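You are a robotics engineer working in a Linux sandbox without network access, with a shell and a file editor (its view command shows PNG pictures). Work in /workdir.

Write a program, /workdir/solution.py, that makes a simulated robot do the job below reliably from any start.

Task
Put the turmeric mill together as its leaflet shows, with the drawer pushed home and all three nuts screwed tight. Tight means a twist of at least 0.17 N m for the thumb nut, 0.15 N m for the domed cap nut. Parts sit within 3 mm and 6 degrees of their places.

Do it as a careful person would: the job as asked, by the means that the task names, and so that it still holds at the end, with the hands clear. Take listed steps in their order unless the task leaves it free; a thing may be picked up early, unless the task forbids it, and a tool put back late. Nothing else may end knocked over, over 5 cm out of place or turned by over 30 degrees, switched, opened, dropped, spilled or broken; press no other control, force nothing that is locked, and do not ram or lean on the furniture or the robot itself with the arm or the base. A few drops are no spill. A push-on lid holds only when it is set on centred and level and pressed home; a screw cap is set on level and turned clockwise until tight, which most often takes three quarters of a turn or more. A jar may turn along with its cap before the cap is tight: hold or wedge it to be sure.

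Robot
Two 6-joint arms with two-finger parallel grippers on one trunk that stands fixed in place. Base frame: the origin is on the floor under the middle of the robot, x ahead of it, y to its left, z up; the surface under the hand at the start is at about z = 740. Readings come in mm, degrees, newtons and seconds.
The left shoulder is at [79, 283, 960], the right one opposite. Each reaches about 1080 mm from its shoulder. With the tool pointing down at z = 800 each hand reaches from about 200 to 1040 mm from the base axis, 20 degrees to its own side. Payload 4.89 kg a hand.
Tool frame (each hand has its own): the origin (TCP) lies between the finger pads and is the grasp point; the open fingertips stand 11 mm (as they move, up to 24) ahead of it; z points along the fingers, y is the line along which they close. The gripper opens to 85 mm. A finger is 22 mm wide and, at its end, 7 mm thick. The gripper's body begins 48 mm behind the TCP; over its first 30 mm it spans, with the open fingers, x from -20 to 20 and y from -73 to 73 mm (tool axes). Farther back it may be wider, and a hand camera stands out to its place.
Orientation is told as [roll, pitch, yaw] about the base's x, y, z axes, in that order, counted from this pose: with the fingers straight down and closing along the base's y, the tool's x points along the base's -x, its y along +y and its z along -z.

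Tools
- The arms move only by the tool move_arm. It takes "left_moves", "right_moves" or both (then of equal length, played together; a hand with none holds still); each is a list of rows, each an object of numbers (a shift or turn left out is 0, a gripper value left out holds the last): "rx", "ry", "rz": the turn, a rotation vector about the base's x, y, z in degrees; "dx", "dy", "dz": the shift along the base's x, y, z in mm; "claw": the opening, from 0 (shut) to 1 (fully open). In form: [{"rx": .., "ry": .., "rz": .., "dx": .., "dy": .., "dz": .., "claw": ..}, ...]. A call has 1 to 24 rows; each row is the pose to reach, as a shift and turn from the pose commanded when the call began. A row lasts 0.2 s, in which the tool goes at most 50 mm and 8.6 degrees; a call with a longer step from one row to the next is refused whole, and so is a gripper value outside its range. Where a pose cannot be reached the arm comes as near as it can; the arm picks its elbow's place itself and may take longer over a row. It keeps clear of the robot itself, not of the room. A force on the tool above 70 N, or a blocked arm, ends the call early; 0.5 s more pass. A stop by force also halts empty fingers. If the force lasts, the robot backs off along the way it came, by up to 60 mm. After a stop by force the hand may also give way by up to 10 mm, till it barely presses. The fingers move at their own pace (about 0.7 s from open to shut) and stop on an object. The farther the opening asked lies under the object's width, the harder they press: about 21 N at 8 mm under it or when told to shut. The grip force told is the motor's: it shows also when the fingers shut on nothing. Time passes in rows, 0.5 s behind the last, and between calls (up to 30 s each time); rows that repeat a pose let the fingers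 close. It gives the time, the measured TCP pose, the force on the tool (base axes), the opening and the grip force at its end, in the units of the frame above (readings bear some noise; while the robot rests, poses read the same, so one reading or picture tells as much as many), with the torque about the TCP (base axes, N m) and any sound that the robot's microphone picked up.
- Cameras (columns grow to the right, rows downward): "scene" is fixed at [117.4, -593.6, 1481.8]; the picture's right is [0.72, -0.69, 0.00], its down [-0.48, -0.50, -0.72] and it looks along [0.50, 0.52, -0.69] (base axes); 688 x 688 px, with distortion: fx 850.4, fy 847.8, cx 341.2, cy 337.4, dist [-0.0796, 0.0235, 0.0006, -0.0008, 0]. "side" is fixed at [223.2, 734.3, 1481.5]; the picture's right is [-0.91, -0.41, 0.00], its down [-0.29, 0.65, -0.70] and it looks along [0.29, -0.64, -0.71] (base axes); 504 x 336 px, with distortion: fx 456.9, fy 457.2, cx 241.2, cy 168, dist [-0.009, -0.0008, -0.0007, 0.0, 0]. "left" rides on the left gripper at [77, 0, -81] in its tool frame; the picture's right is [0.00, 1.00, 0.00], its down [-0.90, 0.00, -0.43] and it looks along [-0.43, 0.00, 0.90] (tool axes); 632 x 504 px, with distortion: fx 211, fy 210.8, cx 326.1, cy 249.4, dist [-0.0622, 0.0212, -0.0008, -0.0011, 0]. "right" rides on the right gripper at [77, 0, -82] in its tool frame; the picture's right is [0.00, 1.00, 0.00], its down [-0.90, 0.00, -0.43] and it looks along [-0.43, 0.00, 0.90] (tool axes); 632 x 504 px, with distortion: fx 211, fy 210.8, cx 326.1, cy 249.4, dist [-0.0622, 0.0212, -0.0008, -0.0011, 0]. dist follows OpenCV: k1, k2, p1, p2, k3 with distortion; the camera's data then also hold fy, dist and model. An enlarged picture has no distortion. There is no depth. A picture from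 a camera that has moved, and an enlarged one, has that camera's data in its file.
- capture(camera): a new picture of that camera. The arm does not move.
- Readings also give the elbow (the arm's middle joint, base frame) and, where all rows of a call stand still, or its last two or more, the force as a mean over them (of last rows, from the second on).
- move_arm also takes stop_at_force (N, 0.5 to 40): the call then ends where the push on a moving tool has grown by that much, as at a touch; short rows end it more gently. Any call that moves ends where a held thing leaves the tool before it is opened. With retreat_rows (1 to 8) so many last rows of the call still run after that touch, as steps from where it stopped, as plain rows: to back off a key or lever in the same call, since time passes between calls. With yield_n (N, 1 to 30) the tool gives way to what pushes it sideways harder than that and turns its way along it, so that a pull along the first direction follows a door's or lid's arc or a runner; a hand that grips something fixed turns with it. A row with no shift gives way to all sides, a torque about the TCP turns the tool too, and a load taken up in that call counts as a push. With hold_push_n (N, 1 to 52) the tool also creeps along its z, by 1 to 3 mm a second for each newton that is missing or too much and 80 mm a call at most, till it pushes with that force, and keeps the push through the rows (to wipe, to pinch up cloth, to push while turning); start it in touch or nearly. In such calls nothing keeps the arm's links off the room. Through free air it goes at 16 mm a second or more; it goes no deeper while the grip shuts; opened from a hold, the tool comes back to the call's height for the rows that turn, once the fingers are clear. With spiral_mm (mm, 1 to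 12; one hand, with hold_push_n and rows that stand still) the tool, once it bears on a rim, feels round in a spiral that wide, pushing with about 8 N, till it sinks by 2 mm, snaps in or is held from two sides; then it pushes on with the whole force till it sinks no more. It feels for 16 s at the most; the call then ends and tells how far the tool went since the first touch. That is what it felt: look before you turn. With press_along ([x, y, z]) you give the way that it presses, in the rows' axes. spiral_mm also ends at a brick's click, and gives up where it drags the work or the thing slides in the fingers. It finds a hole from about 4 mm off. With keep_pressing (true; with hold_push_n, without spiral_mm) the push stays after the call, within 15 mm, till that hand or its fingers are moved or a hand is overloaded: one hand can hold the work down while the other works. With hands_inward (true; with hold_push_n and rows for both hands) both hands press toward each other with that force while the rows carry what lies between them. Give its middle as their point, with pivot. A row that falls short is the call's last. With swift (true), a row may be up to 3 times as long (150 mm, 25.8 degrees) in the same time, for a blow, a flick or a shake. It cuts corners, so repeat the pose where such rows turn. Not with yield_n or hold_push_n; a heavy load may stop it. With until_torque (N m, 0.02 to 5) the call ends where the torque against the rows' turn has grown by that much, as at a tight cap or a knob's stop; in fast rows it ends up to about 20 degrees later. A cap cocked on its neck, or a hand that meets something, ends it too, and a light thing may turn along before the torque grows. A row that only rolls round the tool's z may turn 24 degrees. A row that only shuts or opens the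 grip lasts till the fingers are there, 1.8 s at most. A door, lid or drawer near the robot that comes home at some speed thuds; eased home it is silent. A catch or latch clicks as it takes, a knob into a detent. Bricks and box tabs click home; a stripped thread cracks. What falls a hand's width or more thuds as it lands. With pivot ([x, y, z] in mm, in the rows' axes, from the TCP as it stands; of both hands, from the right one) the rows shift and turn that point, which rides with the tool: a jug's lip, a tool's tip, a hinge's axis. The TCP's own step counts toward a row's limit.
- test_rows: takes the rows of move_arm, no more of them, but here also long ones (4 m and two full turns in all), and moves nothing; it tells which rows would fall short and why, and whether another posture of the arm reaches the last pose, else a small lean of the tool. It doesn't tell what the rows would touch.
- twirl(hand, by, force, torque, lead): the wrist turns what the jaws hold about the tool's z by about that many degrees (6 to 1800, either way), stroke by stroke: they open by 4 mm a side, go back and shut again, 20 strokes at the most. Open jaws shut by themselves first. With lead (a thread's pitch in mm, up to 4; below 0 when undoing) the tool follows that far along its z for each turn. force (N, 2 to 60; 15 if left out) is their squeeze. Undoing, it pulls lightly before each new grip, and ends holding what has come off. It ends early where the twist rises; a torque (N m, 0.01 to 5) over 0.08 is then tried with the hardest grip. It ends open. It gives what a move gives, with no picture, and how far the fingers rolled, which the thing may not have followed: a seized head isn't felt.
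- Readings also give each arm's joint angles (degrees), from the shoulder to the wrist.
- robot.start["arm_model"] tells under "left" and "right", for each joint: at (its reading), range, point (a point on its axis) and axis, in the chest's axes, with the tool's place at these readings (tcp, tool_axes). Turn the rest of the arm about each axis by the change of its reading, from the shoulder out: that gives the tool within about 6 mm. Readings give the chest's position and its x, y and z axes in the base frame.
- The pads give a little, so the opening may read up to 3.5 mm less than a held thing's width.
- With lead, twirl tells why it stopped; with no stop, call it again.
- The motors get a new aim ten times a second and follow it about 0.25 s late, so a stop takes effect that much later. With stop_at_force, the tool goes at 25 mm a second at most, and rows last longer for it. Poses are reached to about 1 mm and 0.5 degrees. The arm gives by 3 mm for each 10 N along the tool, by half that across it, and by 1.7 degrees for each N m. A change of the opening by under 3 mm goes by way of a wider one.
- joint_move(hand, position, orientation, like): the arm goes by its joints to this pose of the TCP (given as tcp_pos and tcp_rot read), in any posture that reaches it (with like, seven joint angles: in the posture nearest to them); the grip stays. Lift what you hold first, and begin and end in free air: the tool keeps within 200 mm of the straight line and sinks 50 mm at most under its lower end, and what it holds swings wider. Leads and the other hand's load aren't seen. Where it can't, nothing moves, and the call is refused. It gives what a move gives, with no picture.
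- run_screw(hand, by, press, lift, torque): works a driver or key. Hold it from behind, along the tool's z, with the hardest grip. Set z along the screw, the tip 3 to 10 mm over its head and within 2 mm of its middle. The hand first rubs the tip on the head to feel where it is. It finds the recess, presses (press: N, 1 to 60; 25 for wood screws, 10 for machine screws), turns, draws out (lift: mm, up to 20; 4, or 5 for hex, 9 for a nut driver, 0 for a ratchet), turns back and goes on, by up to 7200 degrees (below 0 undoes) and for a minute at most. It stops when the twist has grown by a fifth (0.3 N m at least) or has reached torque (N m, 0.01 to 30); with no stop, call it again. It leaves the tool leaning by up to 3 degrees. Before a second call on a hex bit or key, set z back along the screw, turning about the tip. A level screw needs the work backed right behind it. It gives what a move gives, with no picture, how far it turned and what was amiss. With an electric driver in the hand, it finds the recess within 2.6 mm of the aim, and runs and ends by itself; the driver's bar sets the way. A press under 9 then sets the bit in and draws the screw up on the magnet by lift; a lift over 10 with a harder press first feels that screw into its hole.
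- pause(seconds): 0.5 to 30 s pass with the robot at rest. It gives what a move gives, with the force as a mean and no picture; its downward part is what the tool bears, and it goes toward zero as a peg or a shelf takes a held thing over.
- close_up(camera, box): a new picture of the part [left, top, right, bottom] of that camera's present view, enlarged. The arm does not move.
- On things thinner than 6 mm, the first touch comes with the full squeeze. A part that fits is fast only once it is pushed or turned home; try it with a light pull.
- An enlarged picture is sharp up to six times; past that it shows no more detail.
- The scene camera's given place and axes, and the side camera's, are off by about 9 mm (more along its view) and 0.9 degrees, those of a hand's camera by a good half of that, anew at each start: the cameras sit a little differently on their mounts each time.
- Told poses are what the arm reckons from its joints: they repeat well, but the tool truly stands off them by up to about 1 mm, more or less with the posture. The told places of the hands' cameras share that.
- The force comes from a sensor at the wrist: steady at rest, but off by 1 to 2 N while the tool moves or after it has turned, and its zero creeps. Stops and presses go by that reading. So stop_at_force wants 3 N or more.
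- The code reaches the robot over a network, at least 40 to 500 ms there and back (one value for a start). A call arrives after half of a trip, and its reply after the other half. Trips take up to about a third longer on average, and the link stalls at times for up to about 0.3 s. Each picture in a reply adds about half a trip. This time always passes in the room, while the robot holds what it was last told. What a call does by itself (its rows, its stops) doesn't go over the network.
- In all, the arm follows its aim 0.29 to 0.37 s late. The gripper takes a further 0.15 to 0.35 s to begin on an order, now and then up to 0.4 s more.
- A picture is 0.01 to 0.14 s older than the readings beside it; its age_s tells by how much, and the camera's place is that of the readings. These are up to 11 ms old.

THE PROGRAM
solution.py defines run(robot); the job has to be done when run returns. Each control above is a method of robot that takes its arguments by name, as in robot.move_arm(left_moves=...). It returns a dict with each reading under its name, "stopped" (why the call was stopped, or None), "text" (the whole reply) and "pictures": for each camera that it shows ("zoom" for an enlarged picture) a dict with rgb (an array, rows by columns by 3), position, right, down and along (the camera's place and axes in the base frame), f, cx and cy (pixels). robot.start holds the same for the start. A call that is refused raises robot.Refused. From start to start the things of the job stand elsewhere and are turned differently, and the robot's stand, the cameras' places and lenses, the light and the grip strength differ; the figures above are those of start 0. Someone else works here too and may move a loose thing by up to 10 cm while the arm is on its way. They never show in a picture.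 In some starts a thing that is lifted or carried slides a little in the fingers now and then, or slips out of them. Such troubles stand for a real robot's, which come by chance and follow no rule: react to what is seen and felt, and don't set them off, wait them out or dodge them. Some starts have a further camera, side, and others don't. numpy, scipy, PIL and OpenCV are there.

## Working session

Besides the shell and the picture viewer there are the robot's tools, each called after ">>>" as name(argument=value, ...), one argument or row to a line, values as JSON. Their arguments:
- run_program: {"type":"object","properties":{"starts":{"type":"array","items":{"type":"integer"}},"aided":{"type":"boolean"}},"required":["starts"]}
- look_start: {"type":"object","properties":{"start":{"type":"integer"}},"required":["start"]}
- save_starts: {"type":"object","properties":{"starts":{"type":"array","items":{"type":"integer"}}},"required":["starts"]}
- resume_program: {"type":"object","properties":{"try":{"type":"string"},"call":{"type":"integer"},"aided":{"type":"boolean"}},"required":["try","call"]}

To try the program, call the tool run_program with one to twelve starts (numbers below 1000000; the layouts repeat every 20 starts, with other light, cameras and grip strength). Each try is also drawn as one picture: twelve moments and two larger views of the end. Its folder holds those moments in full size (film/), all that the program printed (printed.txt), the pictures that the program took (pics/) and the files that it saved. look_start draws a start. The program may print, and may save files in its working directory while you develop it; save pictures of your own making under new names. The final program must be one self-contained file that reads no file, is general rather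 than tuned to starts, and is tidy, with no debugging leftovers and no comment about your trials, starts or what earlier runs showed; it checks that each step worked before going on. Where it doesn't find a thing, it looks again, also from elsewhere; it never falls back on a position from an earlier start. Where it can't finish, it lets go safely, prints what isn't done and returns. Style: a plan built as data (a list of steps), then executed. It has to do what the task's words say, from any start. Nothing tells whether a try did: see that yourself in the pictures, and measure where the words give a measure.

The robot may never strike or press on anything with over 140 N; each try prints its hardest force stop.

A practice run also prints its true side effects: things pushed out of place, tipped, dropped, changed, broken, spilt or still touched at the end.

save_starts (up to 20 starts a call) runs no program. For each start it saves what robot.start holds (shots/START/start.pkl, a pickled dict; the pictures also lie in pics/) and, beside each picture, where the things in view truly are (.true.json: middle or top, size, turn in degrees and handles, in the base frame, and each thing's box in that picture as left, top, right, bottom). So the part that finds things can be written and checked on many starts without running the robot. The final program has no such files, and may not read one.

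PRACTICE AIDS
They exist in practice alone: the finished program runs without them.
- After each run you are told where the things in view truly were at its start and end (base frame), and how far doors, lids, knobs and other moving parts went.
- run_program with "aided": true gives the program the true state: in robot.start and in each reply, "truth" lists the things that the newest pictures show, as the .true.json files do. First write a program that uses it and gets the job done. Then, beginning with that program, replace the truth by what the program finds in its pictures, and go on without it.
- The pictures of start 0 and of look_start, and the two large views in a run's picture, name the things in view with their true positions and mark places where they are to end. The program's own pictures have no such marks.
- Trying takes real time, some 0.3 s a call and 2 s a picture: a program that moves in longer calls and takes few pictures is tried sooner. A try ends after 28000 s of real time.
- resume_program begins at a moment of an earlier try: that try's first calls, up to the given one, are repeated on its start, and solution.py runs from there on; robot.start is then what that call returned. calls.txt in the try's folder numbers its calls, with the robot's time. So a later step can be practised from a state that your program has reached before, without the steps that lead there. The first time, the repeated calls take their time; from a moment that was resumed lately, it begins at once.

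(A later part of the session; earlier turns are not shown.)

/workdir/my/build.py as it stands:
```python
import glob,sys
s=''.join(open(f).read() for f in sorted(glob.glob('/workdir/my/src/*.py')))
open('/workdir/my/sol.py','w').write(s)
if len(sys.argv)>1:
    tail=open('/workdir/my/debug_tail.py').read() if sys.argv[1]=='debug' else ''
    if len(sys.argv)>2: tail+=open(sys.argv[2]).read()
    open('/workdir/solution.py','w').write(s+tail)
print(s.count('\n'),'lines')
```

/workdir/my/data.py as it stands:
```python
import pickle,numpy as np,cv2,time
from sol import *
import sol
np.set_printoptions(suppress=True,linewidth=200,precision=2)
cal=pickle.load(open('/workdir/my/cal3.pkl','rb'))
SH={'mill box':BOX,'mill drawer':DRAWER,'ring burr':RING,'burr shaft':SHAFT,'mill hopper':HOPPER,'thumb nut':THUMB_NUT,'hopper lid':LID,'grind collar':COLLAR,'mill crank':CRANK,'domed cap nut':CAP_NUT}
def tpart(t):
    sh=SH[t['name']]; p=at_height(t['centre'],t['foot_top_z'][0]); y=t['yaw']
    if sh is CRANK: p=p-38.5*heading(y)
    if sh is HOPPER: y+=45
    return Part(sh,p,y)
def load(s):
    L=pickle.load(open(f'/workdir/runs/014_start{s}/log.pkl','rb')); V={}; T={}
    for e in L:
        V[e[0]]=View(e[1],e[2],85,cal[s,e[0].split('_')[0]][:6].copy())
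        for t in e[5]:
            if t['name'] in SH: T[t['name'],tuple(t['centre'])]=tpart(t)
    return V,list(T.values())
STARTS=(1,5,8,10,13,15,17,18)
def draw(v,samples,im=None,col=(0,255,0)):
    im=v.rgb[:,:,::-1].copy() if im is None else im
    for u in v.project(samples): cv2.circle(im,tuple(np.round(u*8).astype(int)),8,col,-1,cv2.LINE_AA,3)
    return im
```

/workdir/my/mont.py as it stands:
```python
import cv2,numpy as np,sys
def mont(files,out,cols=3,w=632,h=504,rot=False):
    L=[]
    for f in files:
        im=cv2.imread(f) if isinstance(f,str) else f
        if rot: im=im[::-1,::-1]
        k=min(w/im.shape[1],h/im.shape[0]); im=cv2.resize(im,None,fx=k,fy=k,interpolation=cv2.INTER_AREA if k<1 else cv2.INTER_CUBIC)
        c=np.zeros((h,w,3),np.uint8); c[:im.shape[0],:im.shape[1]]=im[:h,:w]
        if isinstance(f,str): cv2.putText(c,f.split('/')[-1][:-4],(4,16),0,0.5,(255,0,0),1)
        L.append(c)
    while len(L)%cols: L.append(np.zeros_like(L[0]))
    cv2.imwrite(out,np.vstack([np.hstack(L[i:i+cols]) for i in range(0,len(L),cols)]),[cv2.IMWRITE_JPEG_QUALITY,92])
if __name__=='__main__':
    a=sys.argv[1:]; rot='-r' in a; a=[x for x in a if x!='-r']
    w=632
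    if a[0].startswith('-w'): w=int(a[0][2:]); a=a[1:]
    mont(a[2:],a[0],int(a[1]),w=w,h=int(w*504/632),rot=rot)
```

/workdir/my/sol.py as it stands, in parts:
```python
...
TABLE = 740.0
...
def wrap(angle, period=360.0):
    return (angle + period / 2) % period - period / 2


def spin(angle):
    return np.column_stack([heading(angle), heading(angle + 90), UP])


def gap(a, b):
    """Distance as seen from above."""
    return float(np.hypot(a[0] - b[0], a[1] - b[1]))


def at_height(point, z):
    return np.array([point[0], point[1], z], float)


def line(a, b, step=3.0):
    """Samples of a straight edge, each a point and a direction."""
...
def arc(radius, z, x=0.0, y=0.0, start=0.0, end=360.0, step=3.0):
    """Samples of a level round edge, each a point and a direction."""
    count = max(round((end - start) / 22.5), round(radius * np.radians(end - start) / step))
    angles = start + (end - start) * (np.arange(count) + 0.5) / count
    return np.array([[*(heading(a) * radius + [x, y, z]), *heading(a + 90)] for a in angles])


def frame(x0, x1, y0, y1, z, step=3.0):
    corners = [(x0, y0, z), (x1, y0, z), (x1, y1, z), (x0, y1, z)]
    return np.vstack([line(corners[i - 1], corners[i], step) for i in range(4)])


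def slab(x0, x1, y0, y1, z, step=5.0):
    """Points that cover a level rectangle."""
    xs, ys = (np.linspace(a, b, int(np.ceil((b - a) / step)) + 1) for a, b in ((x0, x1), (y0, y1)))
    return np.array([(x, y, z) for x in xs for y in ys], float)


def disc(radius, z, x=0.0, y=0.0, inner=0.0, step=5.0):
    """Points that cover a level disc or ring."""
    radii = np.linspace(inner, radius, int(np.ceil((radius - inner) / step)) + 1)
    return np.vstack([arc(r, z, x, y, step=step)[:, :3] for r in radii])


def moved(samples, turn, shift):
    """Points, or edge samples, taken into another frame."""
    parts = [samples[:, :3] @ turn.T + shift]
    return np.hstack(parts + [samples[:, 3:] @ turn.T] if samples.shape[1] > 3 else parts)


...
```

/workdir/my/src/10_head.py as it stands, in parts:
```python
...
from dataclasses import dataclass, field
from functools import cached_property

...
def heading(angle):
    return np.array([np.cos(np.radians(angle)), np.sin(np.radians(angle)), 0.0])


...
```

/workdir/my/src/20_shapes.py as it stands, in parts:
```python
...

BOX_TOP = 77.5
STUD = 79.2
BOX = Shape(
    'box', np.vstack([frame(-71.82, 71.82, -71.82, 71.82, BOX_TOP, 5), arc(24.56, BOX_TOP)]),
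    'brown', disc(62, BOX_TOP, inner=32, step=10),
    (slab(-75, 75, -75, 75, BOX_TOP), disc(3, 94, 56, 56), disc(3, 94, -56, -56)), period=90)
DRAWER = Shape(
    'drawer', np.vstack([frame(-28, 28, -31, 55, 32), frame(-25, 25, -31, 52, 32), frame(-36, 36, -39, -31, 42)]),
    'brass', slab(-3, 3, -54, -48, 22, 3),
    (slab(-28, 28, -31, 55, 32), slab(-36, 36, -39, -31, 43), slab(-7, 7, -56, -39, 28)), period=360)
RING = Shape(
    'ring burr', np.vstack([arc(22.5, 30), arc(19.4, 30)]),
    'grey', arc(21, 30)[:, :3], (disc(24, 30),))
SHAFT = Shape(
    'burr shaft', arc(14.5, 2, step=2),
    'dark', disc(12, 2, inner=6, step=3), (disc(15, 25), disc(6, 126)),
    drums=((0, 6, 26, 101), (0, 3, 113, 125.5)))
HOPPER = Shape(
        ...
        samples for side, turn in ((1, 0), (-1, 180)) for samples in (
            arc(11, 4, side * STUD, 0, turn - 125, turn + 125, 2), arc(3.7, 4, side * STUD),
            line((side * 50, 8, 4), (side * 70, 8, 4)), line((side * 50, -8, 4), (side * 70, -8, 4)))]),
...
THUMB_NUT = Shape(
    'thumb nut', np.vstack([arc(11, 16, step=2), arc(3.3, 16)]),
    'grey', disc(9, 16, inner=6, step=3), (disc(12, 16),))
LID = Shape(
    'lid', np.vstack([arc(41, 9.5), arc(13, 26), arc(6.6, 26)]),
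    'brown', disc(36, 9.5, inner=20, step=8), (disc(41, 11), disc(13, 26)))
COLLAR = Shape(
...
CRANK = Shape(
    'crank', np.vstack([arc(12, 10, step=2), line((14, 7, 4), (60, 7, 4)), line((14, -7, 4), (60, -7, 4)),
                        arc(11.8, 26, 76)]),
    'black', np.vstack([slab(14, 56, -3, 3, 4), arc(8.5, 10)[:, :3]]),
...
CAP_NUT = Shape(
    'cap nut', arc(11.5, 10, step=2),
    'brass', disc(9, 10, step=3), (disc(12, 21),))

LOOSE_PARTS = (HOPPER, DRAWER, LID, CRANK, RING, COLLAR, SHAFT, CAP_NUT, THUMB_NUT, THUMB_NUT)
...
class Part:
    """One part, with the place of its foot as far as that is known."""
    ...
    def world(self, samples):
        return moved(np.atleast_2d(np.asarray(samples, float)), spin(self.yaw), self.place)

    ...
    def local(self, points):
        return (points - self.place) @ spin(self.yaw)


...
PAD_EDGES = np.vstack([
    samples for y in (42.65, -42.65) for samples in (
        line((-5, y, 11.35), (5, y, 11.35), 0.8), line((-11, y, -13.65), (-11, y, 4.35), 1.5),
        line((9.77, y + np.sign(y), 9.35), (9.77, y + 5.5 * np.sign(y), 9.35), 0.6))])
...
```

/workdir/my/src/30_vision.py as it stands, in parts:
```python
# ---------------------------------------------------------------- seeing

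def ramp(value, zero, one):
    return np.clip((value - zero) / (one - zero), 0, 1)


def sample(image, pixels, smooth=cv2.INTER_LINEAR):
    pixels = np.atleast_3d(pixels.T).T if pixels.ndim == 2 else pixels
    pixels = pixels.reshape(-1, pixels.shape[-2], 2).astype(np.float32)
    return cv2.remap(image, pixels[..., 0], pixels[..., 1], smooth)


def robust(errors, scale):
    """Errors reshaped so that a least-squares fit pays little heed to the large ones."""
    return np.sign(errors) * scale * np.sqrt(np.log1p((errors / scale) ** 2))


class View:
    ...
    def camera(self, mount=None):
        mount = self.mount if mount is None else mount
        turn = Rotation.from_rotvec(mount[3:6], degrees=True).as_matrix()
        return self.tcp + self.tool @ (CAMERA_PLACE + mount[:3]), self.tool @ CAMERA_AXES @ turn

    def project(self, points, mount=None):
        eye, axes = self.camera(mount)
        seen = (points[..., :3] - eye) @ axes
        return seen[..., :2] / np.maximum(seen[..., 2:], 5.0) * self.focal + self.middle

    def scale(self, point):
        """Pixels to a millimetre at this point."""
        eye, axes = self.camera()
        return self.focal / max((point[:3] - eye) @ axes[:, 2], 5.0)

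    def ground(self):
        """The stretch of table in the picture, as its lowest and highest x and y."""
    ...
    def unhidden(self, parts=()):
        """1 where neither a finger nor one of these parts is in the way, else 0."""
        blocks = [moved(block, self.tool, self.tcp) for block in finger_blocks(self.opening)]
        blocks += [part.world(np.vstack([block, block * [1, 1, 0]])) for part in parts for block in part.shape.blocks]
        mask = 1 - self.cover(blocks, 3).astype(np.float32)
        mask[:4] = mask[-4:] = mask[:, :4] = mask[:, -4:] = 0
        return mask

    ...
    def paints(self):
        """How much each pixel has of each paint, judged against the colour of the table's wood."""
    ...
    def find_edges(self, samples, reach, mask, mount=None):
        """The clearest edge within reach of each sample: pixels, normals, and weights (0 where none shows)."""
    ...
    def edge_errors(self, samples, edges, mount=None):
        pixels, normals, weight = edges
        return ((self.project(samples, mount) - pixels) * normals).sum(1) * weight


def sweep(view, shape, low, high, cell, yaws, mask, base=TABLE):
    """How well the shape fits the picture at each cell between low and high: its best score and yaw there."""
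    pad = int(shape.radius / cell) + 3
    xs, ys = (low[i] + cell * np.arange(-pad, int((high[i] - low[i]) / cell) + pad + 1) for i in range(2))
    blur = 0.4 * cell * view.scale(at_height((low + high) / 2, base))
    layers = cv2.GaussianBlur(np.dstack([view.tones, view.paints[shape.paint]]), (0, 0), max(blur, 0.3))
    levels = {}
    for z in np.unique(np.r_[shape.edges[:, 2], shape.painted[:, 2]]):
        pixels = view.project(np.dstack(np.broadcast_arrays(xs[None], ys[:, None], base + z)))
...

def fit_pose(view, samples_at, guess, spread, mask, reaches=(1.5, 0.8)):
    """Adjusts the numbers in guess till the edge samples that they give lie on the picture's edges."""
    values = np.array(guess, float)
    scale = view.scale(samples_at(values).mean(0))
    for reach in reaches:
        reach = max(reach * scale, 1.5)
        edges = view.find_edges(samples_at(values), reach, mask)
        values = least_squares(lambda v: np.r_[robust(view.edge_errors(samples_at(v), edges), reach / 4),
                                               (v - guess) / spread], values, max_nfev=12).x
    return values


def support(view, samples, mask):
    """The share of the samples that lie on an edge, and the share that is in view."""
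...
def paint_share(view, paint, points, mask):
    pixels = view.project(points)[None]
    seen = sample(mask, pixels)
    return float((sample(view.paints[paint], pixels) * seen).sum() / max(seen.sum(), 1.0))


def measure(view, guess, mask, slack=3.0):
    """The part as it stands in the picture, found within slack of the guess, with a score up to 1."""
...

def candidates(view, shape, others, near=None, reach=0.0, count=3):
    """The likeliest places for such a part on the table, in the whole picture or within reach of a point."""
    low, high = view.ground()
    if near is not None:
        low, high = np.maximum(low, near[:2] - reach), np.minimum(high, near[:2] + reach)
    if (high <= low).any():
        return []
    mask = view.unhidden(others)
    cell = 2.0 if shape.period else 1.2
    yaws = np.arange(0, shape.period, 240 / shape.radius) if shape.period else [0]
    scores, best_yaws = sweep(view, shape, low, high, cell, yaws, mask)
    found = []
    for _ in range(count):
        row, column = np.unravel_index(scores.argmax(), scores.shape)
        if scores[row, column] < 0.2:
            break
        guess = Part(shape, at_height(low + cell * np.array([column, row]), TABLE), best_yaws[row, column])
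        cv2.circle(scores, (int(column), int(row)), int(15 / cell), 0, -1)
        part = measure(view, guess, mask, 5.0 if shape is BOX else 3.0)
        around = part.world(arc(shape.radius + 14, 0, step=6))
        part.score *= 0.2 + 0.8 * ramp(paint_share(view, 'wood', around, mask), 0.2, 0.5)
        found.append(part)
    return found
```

```bash
cd /workdir/my; python3 - <<'E'
import re
p='src/20_shapes.py'; s=open(p).read()
s=s.replace("BOX_TOP = 77.5","BOX_TOP = 78.0")
s=s.replace("""np.vstack([frame(-28, 28, -31, 55, 32), frame(-25, 25, -31, 52, 32), frame(-36, 36, -39, -31, 42)]),
    'brass', slab(-3, 3, -54, -48, 22, 3),
    (slab(-28, 28, -31, 55, 32),""","""np.vstack([frame(-27.9, 27.9, -31, 55.4, 34), frame(-24, 24, -31, 51.4, 34),
                         frame(-35.7, 35.7, -38.8, -31, 42.6)]),
    'brass', slab(-3, 3, -55, -49, 24, 3),
    (slab(-28, 28, -31, 55, 34),""")
s=s.replace("[arc(22.5, 30), arc(19.4, 30)]","[arc(22.6, 30.4), arc(19.3, 30.4)]").replace("arc(21, 30)[:, :3]","arc(21, 30.4)[:, :3]")
s=s.replace("arc(14.5, 2, step=2)","arc(14.2, 1.2, step=2)").replace("disc(12, 2, inner=6, step=3)","disc(12, 1.2, inner=6, step=3)").replace("(0, 6, 26, 101), (0, 3, 113, 125.5)","(0, 6, 26, 102.5), (0, 2.9, 113, 125)")
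s=s.replace("arc(11, 4, side * STUD, 0, turn - 125, turn + 125, 2), arc(3.7, 4, side * STUD)","arc(11.4, 4, side * STUD, 0, turn - 125, turn + 125, 2), arc(3.9, 4, side * STUD)")
s=s.replace("[arc(41, 9.5), arc(13, 26), arc(6.6, 26)]","[arc(41, 9), arc(13.7, 25.6), arc(6.5, 25.6)]").replace("disc(36, 9.5,","disc(36, 9,")
s=s.replace("line((14, 7, 4), (60, 7, 4)), line((14, -7, 4), (60, -7, 4)),\n                        arc(11.8, 26, 76)]","line((14, 7.3, 4), (60, 7.3, 4)),\n                        line((14, -7.3, 4), (60, -7.3, 4)), arc(12.2, 26, 76.5)]")
s=s.replace("""'cap nut', arc(11.5, 10, step=2),
    'brass', disc(9, 10, step=3), (disc(12, 21),))""","""'cap nut', arc(11.2, 14.5, step=3),
    'brass', disc(9, 14.5, step=3), (disc(12, 21),), drums=((0, 11.2, 1, 14.5),))""")
s=s.replace("np.vstack([arc(11, 16, step=2), arc(3.3, 16)])","np.vstack([arc(11.1, 16, step=2), arc(3.3, 16)])")
open(p,'w').write(s)
p='src/30_vision.py'; s=open(p).read()
s=s[:s.index("def candidates(")]
s+='''def peaks(view, shape, low, high, cell, mask, base, count):
    """Rough guesses at such a part between low and high, the likeliest first."""
    low, high = np.maximum(low, view.ground()[0]), np.minimum(high, view.ground()[1])
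    if (high <= low).any():
        return
    yaws = np.arange(0, shape.period, 140 * cell / shape.radius) if shape.period else [0]
    scores, best_yaws = sweep(view, shape, low, high, cell, yaws, mask, base)
    for _ in range(count):
        row, column = np.unravel_index(scores.argmax(), scores.shape)
        if scores[row, column] > 0.2:
            place = at_height(low + cell * np.array([column, row]), base)
            yield Part(shape, place, best_yaws[row, column], float(scores[row, column]))
        cv2.circle(scores, (int(column), int(row)), int(15 / cell), 0, -1)


def find_part(views, shape, others, base, near=np.zeros(2), reach=2000.0):
    """The best match for such a part on the table, apart from the others, or None."""
    guesses = []
    for view in views:
        mask = view.unhidden(others)
        cell = 2.2 if shape.period else 1.2
        guesses += [(guess, view, mask) for guess in
                    peaks(view, shape, near[:2] - reach, near[:2] + reach, cell, mask, base, 4)]
    taken = cKDTree(np.vstack([part.world(part.shape.solid)[:, :2] for part in others] + [(1e4, 0)]))
    found = []
    for guess, view, mask in sorted(guesses, key=lambda entry: -entry[0].score)[:8]:
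        part = measure(view, guess, mask)
        around = paint_share(view, 'wood', part.world(arc(shape.radius + 14, 0, step=6)), mask)
        overlap = np.mean(taken.query(part.world(shape.solid)[:, :2])[0] < 3)
        part.score *= (0.2 + 0.8 * ramp(around, 0.2, 0.5)) * ramp(overlap, 0.6, 0.3)
        found.append(part)
    best = max(found, key=lambda part: part.score, default=None)
    return best if best and best.score > GOOD_MATCH else None


def find_box(view, near=np.zeros(2), reach=2000.0):
    """The box in a picture whose camera may sit a little off its told place, or None."""
    mask = view.unhidden()
    for guess in peaks(view, BOX, near[:2] - reach, near[:2] + reach, 4.0, mask, TABLE, 1):
        pose = fit_pose(view, lambda v: moved(BOX.edges, spin(v[3]), v[:3]), [*guess.place, guess.yaw],
                        [20, 20, 20, 10], mask, (8, 4, 2, 1))
        box = Part(BOX, pose[:3], pose[3])
        edges, seen = support(view, box.world(BOX.edges), mask)
        box.score = edges * seen * paint_share(view, 'brown', box.world(BOX.painted), mask)
        if box.score > 0.3:
            return box
    return None


def calibrate(box_views, boxes, finger_view):
    """The camera's mount and the box, fitted to the edges of the box and of the open fingers."""
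    def box_edges(values):
        return moved(BOX.edges, spin(values[9]), values[6:9])

    def errors(values):
        pairs = [(view, box_edges(values), found) for view, found in zip(box_views, edges)]
        pairs += [(finger_view, pads, pad_edges)] if pad_edges else []
        misses = [robust(view.edge_errors(samples, found, values[:6]), softness) for view, samples, found in pairs]
        return np.concatenate(misses + [values[:3] / 10, values[3:6] / 0.7, [(values[8] - TABLE) / 2]])

    pads = moved(PAD_EDGES, finger_view.tool, finger_view.tcp)
    yaws = [boxes[0].yaw + wrap(box.yaw - boxes[0].yaw, 90) for box in boxes]
    edges = [view.find_edges(moved(BOX.edges, spin(yaw), box.place), 3, view.unhidden())
             for view, box, yaw in zip(box_views, boxes, yaws)]
    pad_edges, softness = None, 5.0
    values = least_squares(errors, np.r_[np.zeros(6), boxes[0].place[:2], TABLE, yaws[0]]).x
    for reach in (14, 7, 3, 2):
        edges = [view.find_edges(box_edges(values), 3, view.unhidden(), values[:6]) for view in box_views]
        pad_edges = finger_view.find_edges(pads, reach, np.ones(finger_view.rgb.shape[:2], np.float32), values[:6])
        softness = max(reach / 8, 0.4)
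        values = least_squares(errors, values).x
    return values[:6], Part(BOX, values[6:9], values[9])


def label_share(view, box, turn):
    """How much of a brass label shows on one face of the box; None if that face can't be seen well."""
    face = Part(BOX, box.place, box.yaw + turn)
    eye = face.local(view.camera()[0])
    points = face.world(line((-30, -71.8, 69), (30, -71.8, 69)))
    mask = view.unhidden()
    if -72 - eye[1] < 0.2 * (eye[2] - 69) or sample(mask, view.project(points)[None]).mean() < 0.6:
        return None
    return paint_share(view, 'brass', points, mask)


def map_clutter(views, parts):
    """Points on top of whatever is neither bare table nor a part, taken to be higher the wider it is."""
    cell = 5.0
    grid = np.dstack(np.broadcast_arrays(np.arange(150, 1150, cell)[None], np.arange(-800, 800, cell)[:, None], TABLE))
    framed, shown, wood = np.zeros((3, *grid.shape[:2]), bool)
    for view in views:
        pixels = view.project(grid)
        clear = sample(view.unhidden(parts), pixels) > 0.99
        framed |= sample(view.unhidden(), pixels) > 0.99
        shown |= clear
        wood |= clear & (sample(view.paints['wood'], pixels) > 0.5)
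    clutter = cv2.morphologyEx((~framed | shown & ~wood).astype(np.uint8), cv2.MORPH_OPEN, np.ones((5, 5), np.uint8))
    grid[..., 2] += np.minimum(20 + 2.6 * cell * cv2.distanceTransform(clutter, cv2.DIST_L2, 5), TALLEST)
    return grid[::2, ::2][clutter[::2, ::2] > 0]


'''
s=s.replace("# ---------------------------------------------------------------- seeing\n","# ---------------------------------------------------------------- seeing\n\nGOOD_MATCH = 0.45\nTALLEST = 270.0\n\n")
s=s.replace("""    pixels = np.atleast_3d(pixels.T).T if pixels.ndim == 2 else pixels
    pixels = pixels.reshape(-1, pixels.shape[-2], 2).astype(np.float32)
""","""    pixels = pixels.astype(np.float32)
""")
open(p,'w').write(s)
E
python3 build.py; cat > t6.py <<'E'
from data import *
from mont import mont
import sys
ims=[]
for s in [int(a) for a in sys.argv[1:]] or STARTS:
    V,T=load(s); t0=time.time()
    M={h:np.zeros(6) for h in('left','right')}
    for n,v in V.items(): v.mount=M[n.split('_')[0]]
    SV=[v for n,v in V.items() if n.split('_')[1] in('s0','s1','s2')]
    B=[find_box(v) for v in SV]; b=max([b for b in B if b],key=lambda b:b.score)
    out=f'{s} boxscores {[round(b.score,2) if b else 0 for b in B]}'
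    for h in M:
        vs=[V[h+'_box0'],V[h+'_box1']]; bs=[find_box(v,b.place,60) for v in vs]
        m,box=calibrate(vs,bs,V[h+'_fing']); M[h][:]=m
        out+=f' {h} {np.abs(m-cal[s,h][:6]).max():.2f} {[round(support(v,box.world(BOX.edges),v.unhidden())[0],2) for v in vs]}'
    print(out,'t',round(time.time()-t0,1)); t0=time.time()
    lab=[[label_share(v,box,t) for v in SV] for t in(0,90,180,270)]
    print('   labels',[(round(wrap(box.yaw+90*i)),[round(x,2) for x in l if x is not None]) for i,l in enumerate(lab)],[t.yaw for t in T if t.shape is BOX])
    known=[box]; out=''
    for sh in LOOSE_PARTS:
        p=find_part(SV,sh,known,box.place[2])
        if p is None: out+=f' {sh.name}:NONE'; continue
        t=min([t for t in T if t.shape is sh],key=lambda t:gap(t.place,p.place)); known.append(p)
        out+=f' {sh.name[:6]}:{p.score:.2f}/{gap(t.place,p.place):.1f}'+(f'/{wrap(p.yaw-t.yaw,sh.period):.0f}' if sh.period else '')
    print('  ',out,'t',round(time.time()-t0,1))
    sol.GOOD_MATCH=0.01; out=''
    for sh in LOOSE_PARTS[:-1]:
        p=find_part(SV,sh,known,box.place[2]); out+=f' {sh.name[:6]}:{p.score if p else 0:.2f}'
    sol.GOOD_MATCH=0.45; print('   false',out,flush=True)
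    C=map_clutter(SV,known); im=np.full((400,640,3),255,np.uint8)
    for P,col in ((C,0),(np.vstack([k.world(k.shape.solid) for k in known]),1)):
        for x,y,z in P: g=int(200-(z-740)*.7); cv2.circle(im,(int((800-y)*.4),int((1150-x)*.4)),2,(g,g,g) if col==0 else (255,g,0),-1)
    ims.append(im)
mont(ims,'a.jpg',3,w=640,h=400)
E
time python3 t6.py
```

```text
537 lines
1 boxscores [0, 0, 0, 0.92, 0, 0.31] left 0.03 [0.99, 0.99] right 0.03 [0.98, 0.94] t 1.4
   labels [(86, []), (176, []), (-94, [1.0]), (-4, [])] [-94.0]
    hopper:0.95/1.3/-0 drawer:0.54/0.4/0 lid:0.92/1.1 crank:0.96/0.9/-0 ring b:0.83/1.1 collar:1.00/2.0 burr s:0.80/1.0 cap nu:0.98/1.9 thumb :1.00/1.3 thumb :1.00/1.6 t 41.6
   false  hopper:0.12 drawer:0.13 lid:0.18 crank:0.50 ring b:0.35 collar:0.20 burr s:0.15 cap nu:0.10 thumb :0.87
5 boxscores [0, 0, 0.83, 0, 0.58, 0] left 0.03 [0.97, 1.0] right 0.07 [1.0, 1.0] t 1.3
   labels [(4, [0.07]), (94, []), (-176, []), (-86, [1.0])] [-86.0]
    hopper:0.98/1.3/-0 drawer:0.86/1.0/0 lid:0.99/0.8 crank:0.88/0.5/-0 ring b:0.73/0.6 collar:0.98/0.1 burr s:0.86/0.8 cap nu:0.97/1.7 thumb :1.00/1.1 thumb :1.00/0.6 t 42.9
   false  hopper:0.33 drawer:0.63 lid:0.21 crank:0.49 ring b:0.34 collar:0.38 burr s:0.33 cap nu:0.09 thumb :0.76
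8 boxscores [0, 0, 0, 0.69, 0, 0] left 0.01 [0.99, 0.98] right 0.02 [0.95, 0.99] t 1.2
   labels [(91, []), (-179, [0.01, 0.0]), (-89, [1.0, 1.0]), (1, [0.0, 0.0])] [-90.0]
    hopper:0.99/0.4/0 drawer:0.88/0.4/0 lid:0.93/1.4 crank:0.79/1.8/0 ring b:1.00/0.9 collar:0.99/1.8 burr s:0.85/0.7 cap nu:0.95/0.9 thumb :1.00/1.1 thumb :1.00/1.6 t 40.1
   false  hopper:0.37 drawer:0.50 lid:0.18 crank:0.50 ring b:0.53 collar:0.12 burr s:0.12 cap nu:0.11 thumb :0.82
10 boxscores [0, 0.89, 0, 0.31, 0, 0] left 0.01 [0.97, 0.97] right 0.01 [0.97, 0.96] t 1.5
   labels [(72, [0.34]), (162, [0.57]), (-108, []), (-18, [0.0])] [72.0]
    hopper:0.90/0.1/-0 drawer:0.98/0.7/0 lid:0.91/0.3 crank:0.86/1.0/-0 ring b:0.78/0.5 collar:0.98/0.2 burr s:0.79/0.2 cap nu:0.93/0.6 thumb :1.00/0.4 thumb :0.73/167.6 t 44.6
   false  hopper:0.14 drawer:0.12 lid:0.32 crank:0.43 ring b:0.49 collar:0.37 burr s:0.22 cap nu:0.09 thumb :0.49
13 boxscores [0, 0, 0, 0.79, 0, 0.46] left 0.04 [1.0, 0.98] right 0.01 [0.98, 0.94] t 1.2
   labels [(72, []), (162, [0.15, 0.16]), (-108, []), (-18, [0.0])] [72.0]
    hopper:0.94/1.1/-0 drawer:0.88/0.6/-0 lid:0.98/1.0 crank:0.92/0.8/-0 ring b:1.00/0.8 collar:0.95/1.0 burr s:0.72/5.2 cap nu:0.97/0.6 thumb :1.00/0.3 thumb :1.00/0.6 t 39.2
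   false  hopper:0.31 drawer:0.46 lid:0.23 crank:0.43 ring b:0.37 collar:0.37 burr s:0.16 cap nu:0.12 thumb :0.84
15 boxscores [0, 0, 0, 0.81, 0, 0.33] left 0.01 [0.98, 1.0] right 0.57 [0.94, 0.96] t 1.3
   labels [(88, []), (178, [1.0]), (-92, [0.0]), (-2, [0.0, 0.0])] [178.0]
    hopper:1.00/0.7/-0 drawer:0.95/1.5/-0 lid:1.00/0.2 crank:0.90/0.8/-0 ring b:0.99/0.9 collar:0.98/0.9 burr s:0.83/1.2 cap nu:0.97/0.9 thumb :1.00/0.5 thumb :1.00/1.3 t 41.8
   false  hopper:0.44 drawer:0.52 lid:0.23 crank:0.42 ring b:0.52 collar:0.23 burr s:0.14 cap nu:0.09 thumb :0.80
Still running in the background as job /tmp/bash_jobs.1000/4ab7db85a1a0 (pid 3253).
```

View /workdir/my/a.jpg

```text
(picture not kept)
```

```bash
kill -- -$(cat /tmp/bash_jobs.1000/4ab7db85a1a0/pid) 2>/dev/null; cd /workdir/my; python3 - <<'E'
p='src/30_vision.py'; s=open(p).read()
a=s.index("def sweep("); b=s.index("def fit_pose(")
s=s[:a]+'''def sweep(view, shape, low, high, cell, yaws, mask, base):
    """How well the shape fits the picture at each cell between low and high: its best score and yaw there."""
    pad = int(shape.radius / cell) + 3
    columns, rows = ((high - low) / cell).astype(int) + 1
    xs, ys = low[0] + cell * np.arange(-pad, columns + pad), low[1] + cell * np.arange(-pad, rows + pad)
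    blur = max(0.4 * cell * view.scale(at_height((low + high) / 2, base)), 0.3)
    layers = cv2.GaussianBlur(np.dstack([view.tones, view.paints[shape.paint]]), (0, 0), blur)
    stride = 3 if cell > 2 else 1
    edges, painted = shape.edges[::stride], shape.painted[::stride]

    @cache
    def level(z):
        pixels = view.project(np.dstack(np.broadcast_arrays(xs[None], ys[:, None], base + z)))
        flat, seen = sample(layers, pixels), cv2.erode(sample(mask, pixels), np.ones((3, 3), np.uint8))
        gx, gy = (cv2.Sobel(flat[..., :3], cv2.CV_32F, i, 1 - i) / 8 for i in (1, 0))
        straight, slanted = (gy * gy - gx * gx).sum(2), (-2 * gx * gy).sum(2)
        weight = seen / (np.hypot(straight, slanted) + 0.02 ** 2)
        return straight * weight, slanted * weight, flat[..., 3] * seen

    @cache
    def votes(z, direction):
        if direction is None:
            return level(z)[2] * (0.35 / len(painted))
        cosine, sine, _ = heading(2 * direction) * 0.65 / len(edges)
        return level(z)[0] * float(cosine) + level(z)[1] * float(sine)

    scores = np.zeros((len(yaws), rows, columns), np.float32)
    points = np.vstack([edges[:, :3], painted])
    directions = np.degrees(np.arctan2(edges[:, 4], edges[:, 3]))
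    for total, yaw in zip(scores, yaws):
        spots = np.round((points @ spin(yaw).T)[:, :2] / cell).astype(int) + pad
        kinds = list(np.round((directions + yaw) / 15) * 15 % 180) + [None] * len(painted)
        for (column, row), z, kind in zip(spots, points[:, 2], kinds):
            total += votes(z, kind)[row:row + rows, column:column + columns]
    return scores.max(0), np.asarray(yaws, float)[scores.argmax(0)]


'''+s[b:]
a=s.index("def find_part("); b=s.index("def find_box(")
s=s[:a]+'''def find_part(views, shape, others, base, near=np.zeros(2), reach=2000.0):
    """The best match for such a part on the table, apart from the others, or None."""
    masks = [view.unhidden(others) for view in views]
    taken = cKDTree(np.vstack([part.world(part.shape.solid)[:, :2] for part in others] + [(1e4, 0)]))
    guesses = [guess for view, mask in zip(views, masks) for guess in
               peaks(view, shape, near[:2] - reach, near[:2] + reach, 2.5 if shape.period else 1.3, mask, base, 4)]
    found, tried = [], []
    for guess in sorted(guesses, key=lambda guess: -guess.score):
        if len(tried) == 6 or any(gap(guess.place, old.place) < 4 and abs(wrap(guess.yaw - old.yaw)) < 9
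                                  for old in tried):
            continue
        tried.append(guess)
        sights = []
        for view, mask in zip(views, masks):
            if sample(mask, view.project(guess.world(shape.edges))[None]).mean() > 0.6:
                part = measure(view, guess, mask, 4.0)
                around = paint_share(view, 'wood', part.world(arc(shape.radius + 14, 0, step=6)), mask)
                part.score *= 0.2 + 0.8 * ramp(around, 0.3, 0.7)
                sights.append(part)
        if sights:
            part = max(sights, key=lambda sight: sight.score)
            overlap = np.mean(taken.query(part.world(shape.solid)[:, :2])[0] < 3)
            part.score = (part.score + np.mean([sight.score for sight in sights])) / 2 * ramp(overlap, 0.6, 0.3)
            found.append(part)
    best = max(found, key=lambda part: part.score, default=None)
    return best if best and best.score > GOOD_MATCH else None


'''+s[b:]
open(p,'w').write(s)
p='src/10_head.py'; s=open(p).read(); s=s.replace("import cached_property","import cache, cached_property"); open(p,'w').write(s)
E
python3 build.py; cat > t6.py <<'E'
from data import *
from mont import mont
import sys
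cv2.setNumThreads(1)
ims=[]; fs=[]
for s in [int(a) for a in sys.argv[2:]]:
    V,T=load(s); t0=time.time()
    SV=[v for n,v in V.items() if n.split('_')[1] in('s0','s1','s2','box0','box1')]
    x=cal[s,'right']; box=Part(BOX,np.r_[x[6:8],x[8]-78],[t.yaw for t in T if t.shape is BOX][0])
    known=[box]; out=str(s)
    for sh in LOOSE_PARTS:
        p=find_part(SV,sh,known,box.place[2])
        if p is None: out+=f' {sh.name}:NONE'; continue
        t=min([t for t in T if t.shape is sh],key=lambda t:gap(t.place,p.place)); known.append(p)
        out+=f' {sh.name[:6]}:{p.score:.2f}/{gap(t.place,p.place):.1f}'+(f'/{wrap(p.yaw-t.yaw,sh.period):.0f}' if sh.period else '')
    print(out,'t',round(time.time()-t0,1))
    sol.GOOD_MATCH=0.01; out=''
    for sh in LOOSE_PARTS[:-1]:
        p=find_part(SV,sh,known,box.place[2]); out+=f' {sh.name[:6]}:{p.score if p else 0:.2f}'
        if p and p.score>.35:
            v=max(SV,key=lambda v:sample(v.unhidden(known),v.project(p.world(sh.edges))[None]).mean()); im=draw(v,p.world(sh.edges)); u=v.project(p.place).astype(int)
            im=cv2.getRectSubPix(im,(200,200),tuple(map(float,u))); cv2.putText(im,f'{s} {sh.name} {p.score:.2f}',(2,14),0,.5,(255,0,0)); fs.append(im)
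    sol.GOOD_MATCH=0.45; print('   false',out,flush=True)
    C=map_clutter(SV,known); im=np.full((400,640,3),255,np.uint8)
    for P,col in ((C,0),(np.vstack([k.world(k.shape.solid) for k in known]),1)):
        for x,y,z in P: g=int(200-(z-740)*.7); cv2.circle(im,(int((800-y)*.4),int((1150-x)*.4)),2,(g,g,g) if col==0 else (255,g,0),-1)
    ims.append(im)
pickle.dump((ims,fs),open(sys.argv[1],'wb'))
E
export OMP_NUM_THREADS=1 OPENBLAS_NUM_THREADS=1; python3 t6.py p1.pkl 1 5 8 10 > o1 & python3 t6.py p2.pkl 13 15 17 18 > o2; wait; cat o1 o2; python3 -c "
import pickle; from mont import mont
a,b=pickle.load(open('p1.pkl','rb')),pickle.load(open('p2.pkl','rb'))
mont(a[0]+b[0],'a.jpg',4,w=400,h=250); mont(a[1]+b[1],'b.jpg',8,w=200,h=200)"
```

```text
550 lines
1 hopper:0.95/1.3/-0 drawer:0.46/0.5/0 lid:0.92/1.0 crank:0.94/0.2/-2 ring b:0.74/1.0 collar:0.95/2.0 burr s:0.55/1.0 cap nu:0.96/1.8 thumb :1.00/1.6 thumb :1.00/1.9 t 13.6
   false  hopper:0.08 drawer:0.13 lid:0.09 crank:0.38 ring b:0.20 collar:0.10 burr s:0.10 cap nu:0.10 thumb :0.62
5 hopper:0.94/1.4/-0 drawer:0.86/1.0/0 lid:0.93/0.7 crank:0.80/0.9/-0 ring b:0.73/0.6 collar:0.98/0.1 burr s:0.65/0.8 cap nu:0.97/1.8 thumb :1.00/1.3 thumb :1.00/0.7 t 10.3
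   false  hopper:0.24 drawer:0.34 lid:0.11 crank:0.49 ring b:0.17 collar:0.08 burr s:0.15 cap nu:0.05 thumb :0.63
8 hopper:0.97/0.4/0 drawer:0.87/0.4/0 lid:0.93/1.4 crank:0.84/2.1/0 ring b:0.92/0.9 collar:0.99/1.8 burr s:0.61/0.7 cap nu:0.91/0.9 thumb :1.00/1.0 thumb :1.00/1.6 t 10.1
   false  hopper:0.27 drawer:0.29 lid:0.10 crank:0.42 ring b:0.24 collar:0.10 burr s:0.12 cap nu:0.10 thumb :0.09
10 hopper:0.90/0.2/-0 drawer:0.87/0.6/0 lid:0.88/0.3 crank:0.88/1.0/-0 ring b:0.79/0.5 collar:0.98/0.2 burr s:0.66/0.3 cap nu:0.84/1.2 thumb :1.00/0.4 thumb :0.74/173.2 t 8.9
   false  hopper:0.08 drawer:0.12 lid:0.12 crank:0.39 ring b:0.30 collar:0.29 burr s:0.12 cap nu:0.08 thumb :0.24
13 hopper:0.92/1.1/-0 drawer:0.88/0.6/-0 lid:0.97/1.0 crank:0.92/0.8/-0 ring b:0.90/0.8 collar:0.96/1.0 burr s:0.75/0.4 cap nu:0.94/0.6 thumb :0.98/0.3 thumb :0.96/0.6 t 9.4
   false  hopper:0.22 drawer:0.46 lid:0.12 crank:0.43 ring b:0.19 collar:0.27 burr s:0.15 cap nu:0.10 thumb :0.77
15 hopper:0.98/0.3/0 drawer:0.90/1.5/-0 lid:0.99/0.1 crank:0.91/0.2/2 ring b:0.87/0.8 collar:0.96/0.8 burr s:0.83/1.3 cap nu:0.90/1.2 thumb :1.00/0.9 thumb :1.00/0.9 t 9.6
   false  hopper:0.45 drawer:0.35 lid:0.16 crank:0.42 ring b:0.30 collar:0.19 burr s:0.08 cap nu:0.07 thumb :0.14
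17 hopper:0.90/1.6/0 drawer:0.89/1.5/-0 lid:0.98/0.5 crank:0.91/1.9/-2 ring b:0.86/0.8 collar:0.99/0.8 burr s:0.69/0.9 cap nu:0.85/1.2 thumb :1.00/1.7 thumb :0.96/1.2 t 10.7
   false  hopper:0.39 drawer:0.32 lid:0.19 crank:0.37 ring b:0.26 collar:0.15 burr s:0.11 cap nu:0.13 thumb :0.10
18 hopper:0.95/0.6/-0 drawer:0.87/1.6/0 lid:0.97/0.2 crank:0.87/0.7/-0 ring b:0.89/0.7 collar:0.97/0.8 burr s:0.72/0.9 cap nu:0.80/2.3 thumb :1.00/1.1 thumb :1.00/0.4 t 9.3
   false  hopper:0.19 drawer:0.50 lid:0.14 crank:0.49 ring b:0.22 collar:0.28 burr s:0.11 cap nu:0.09 thumb :0.67
```

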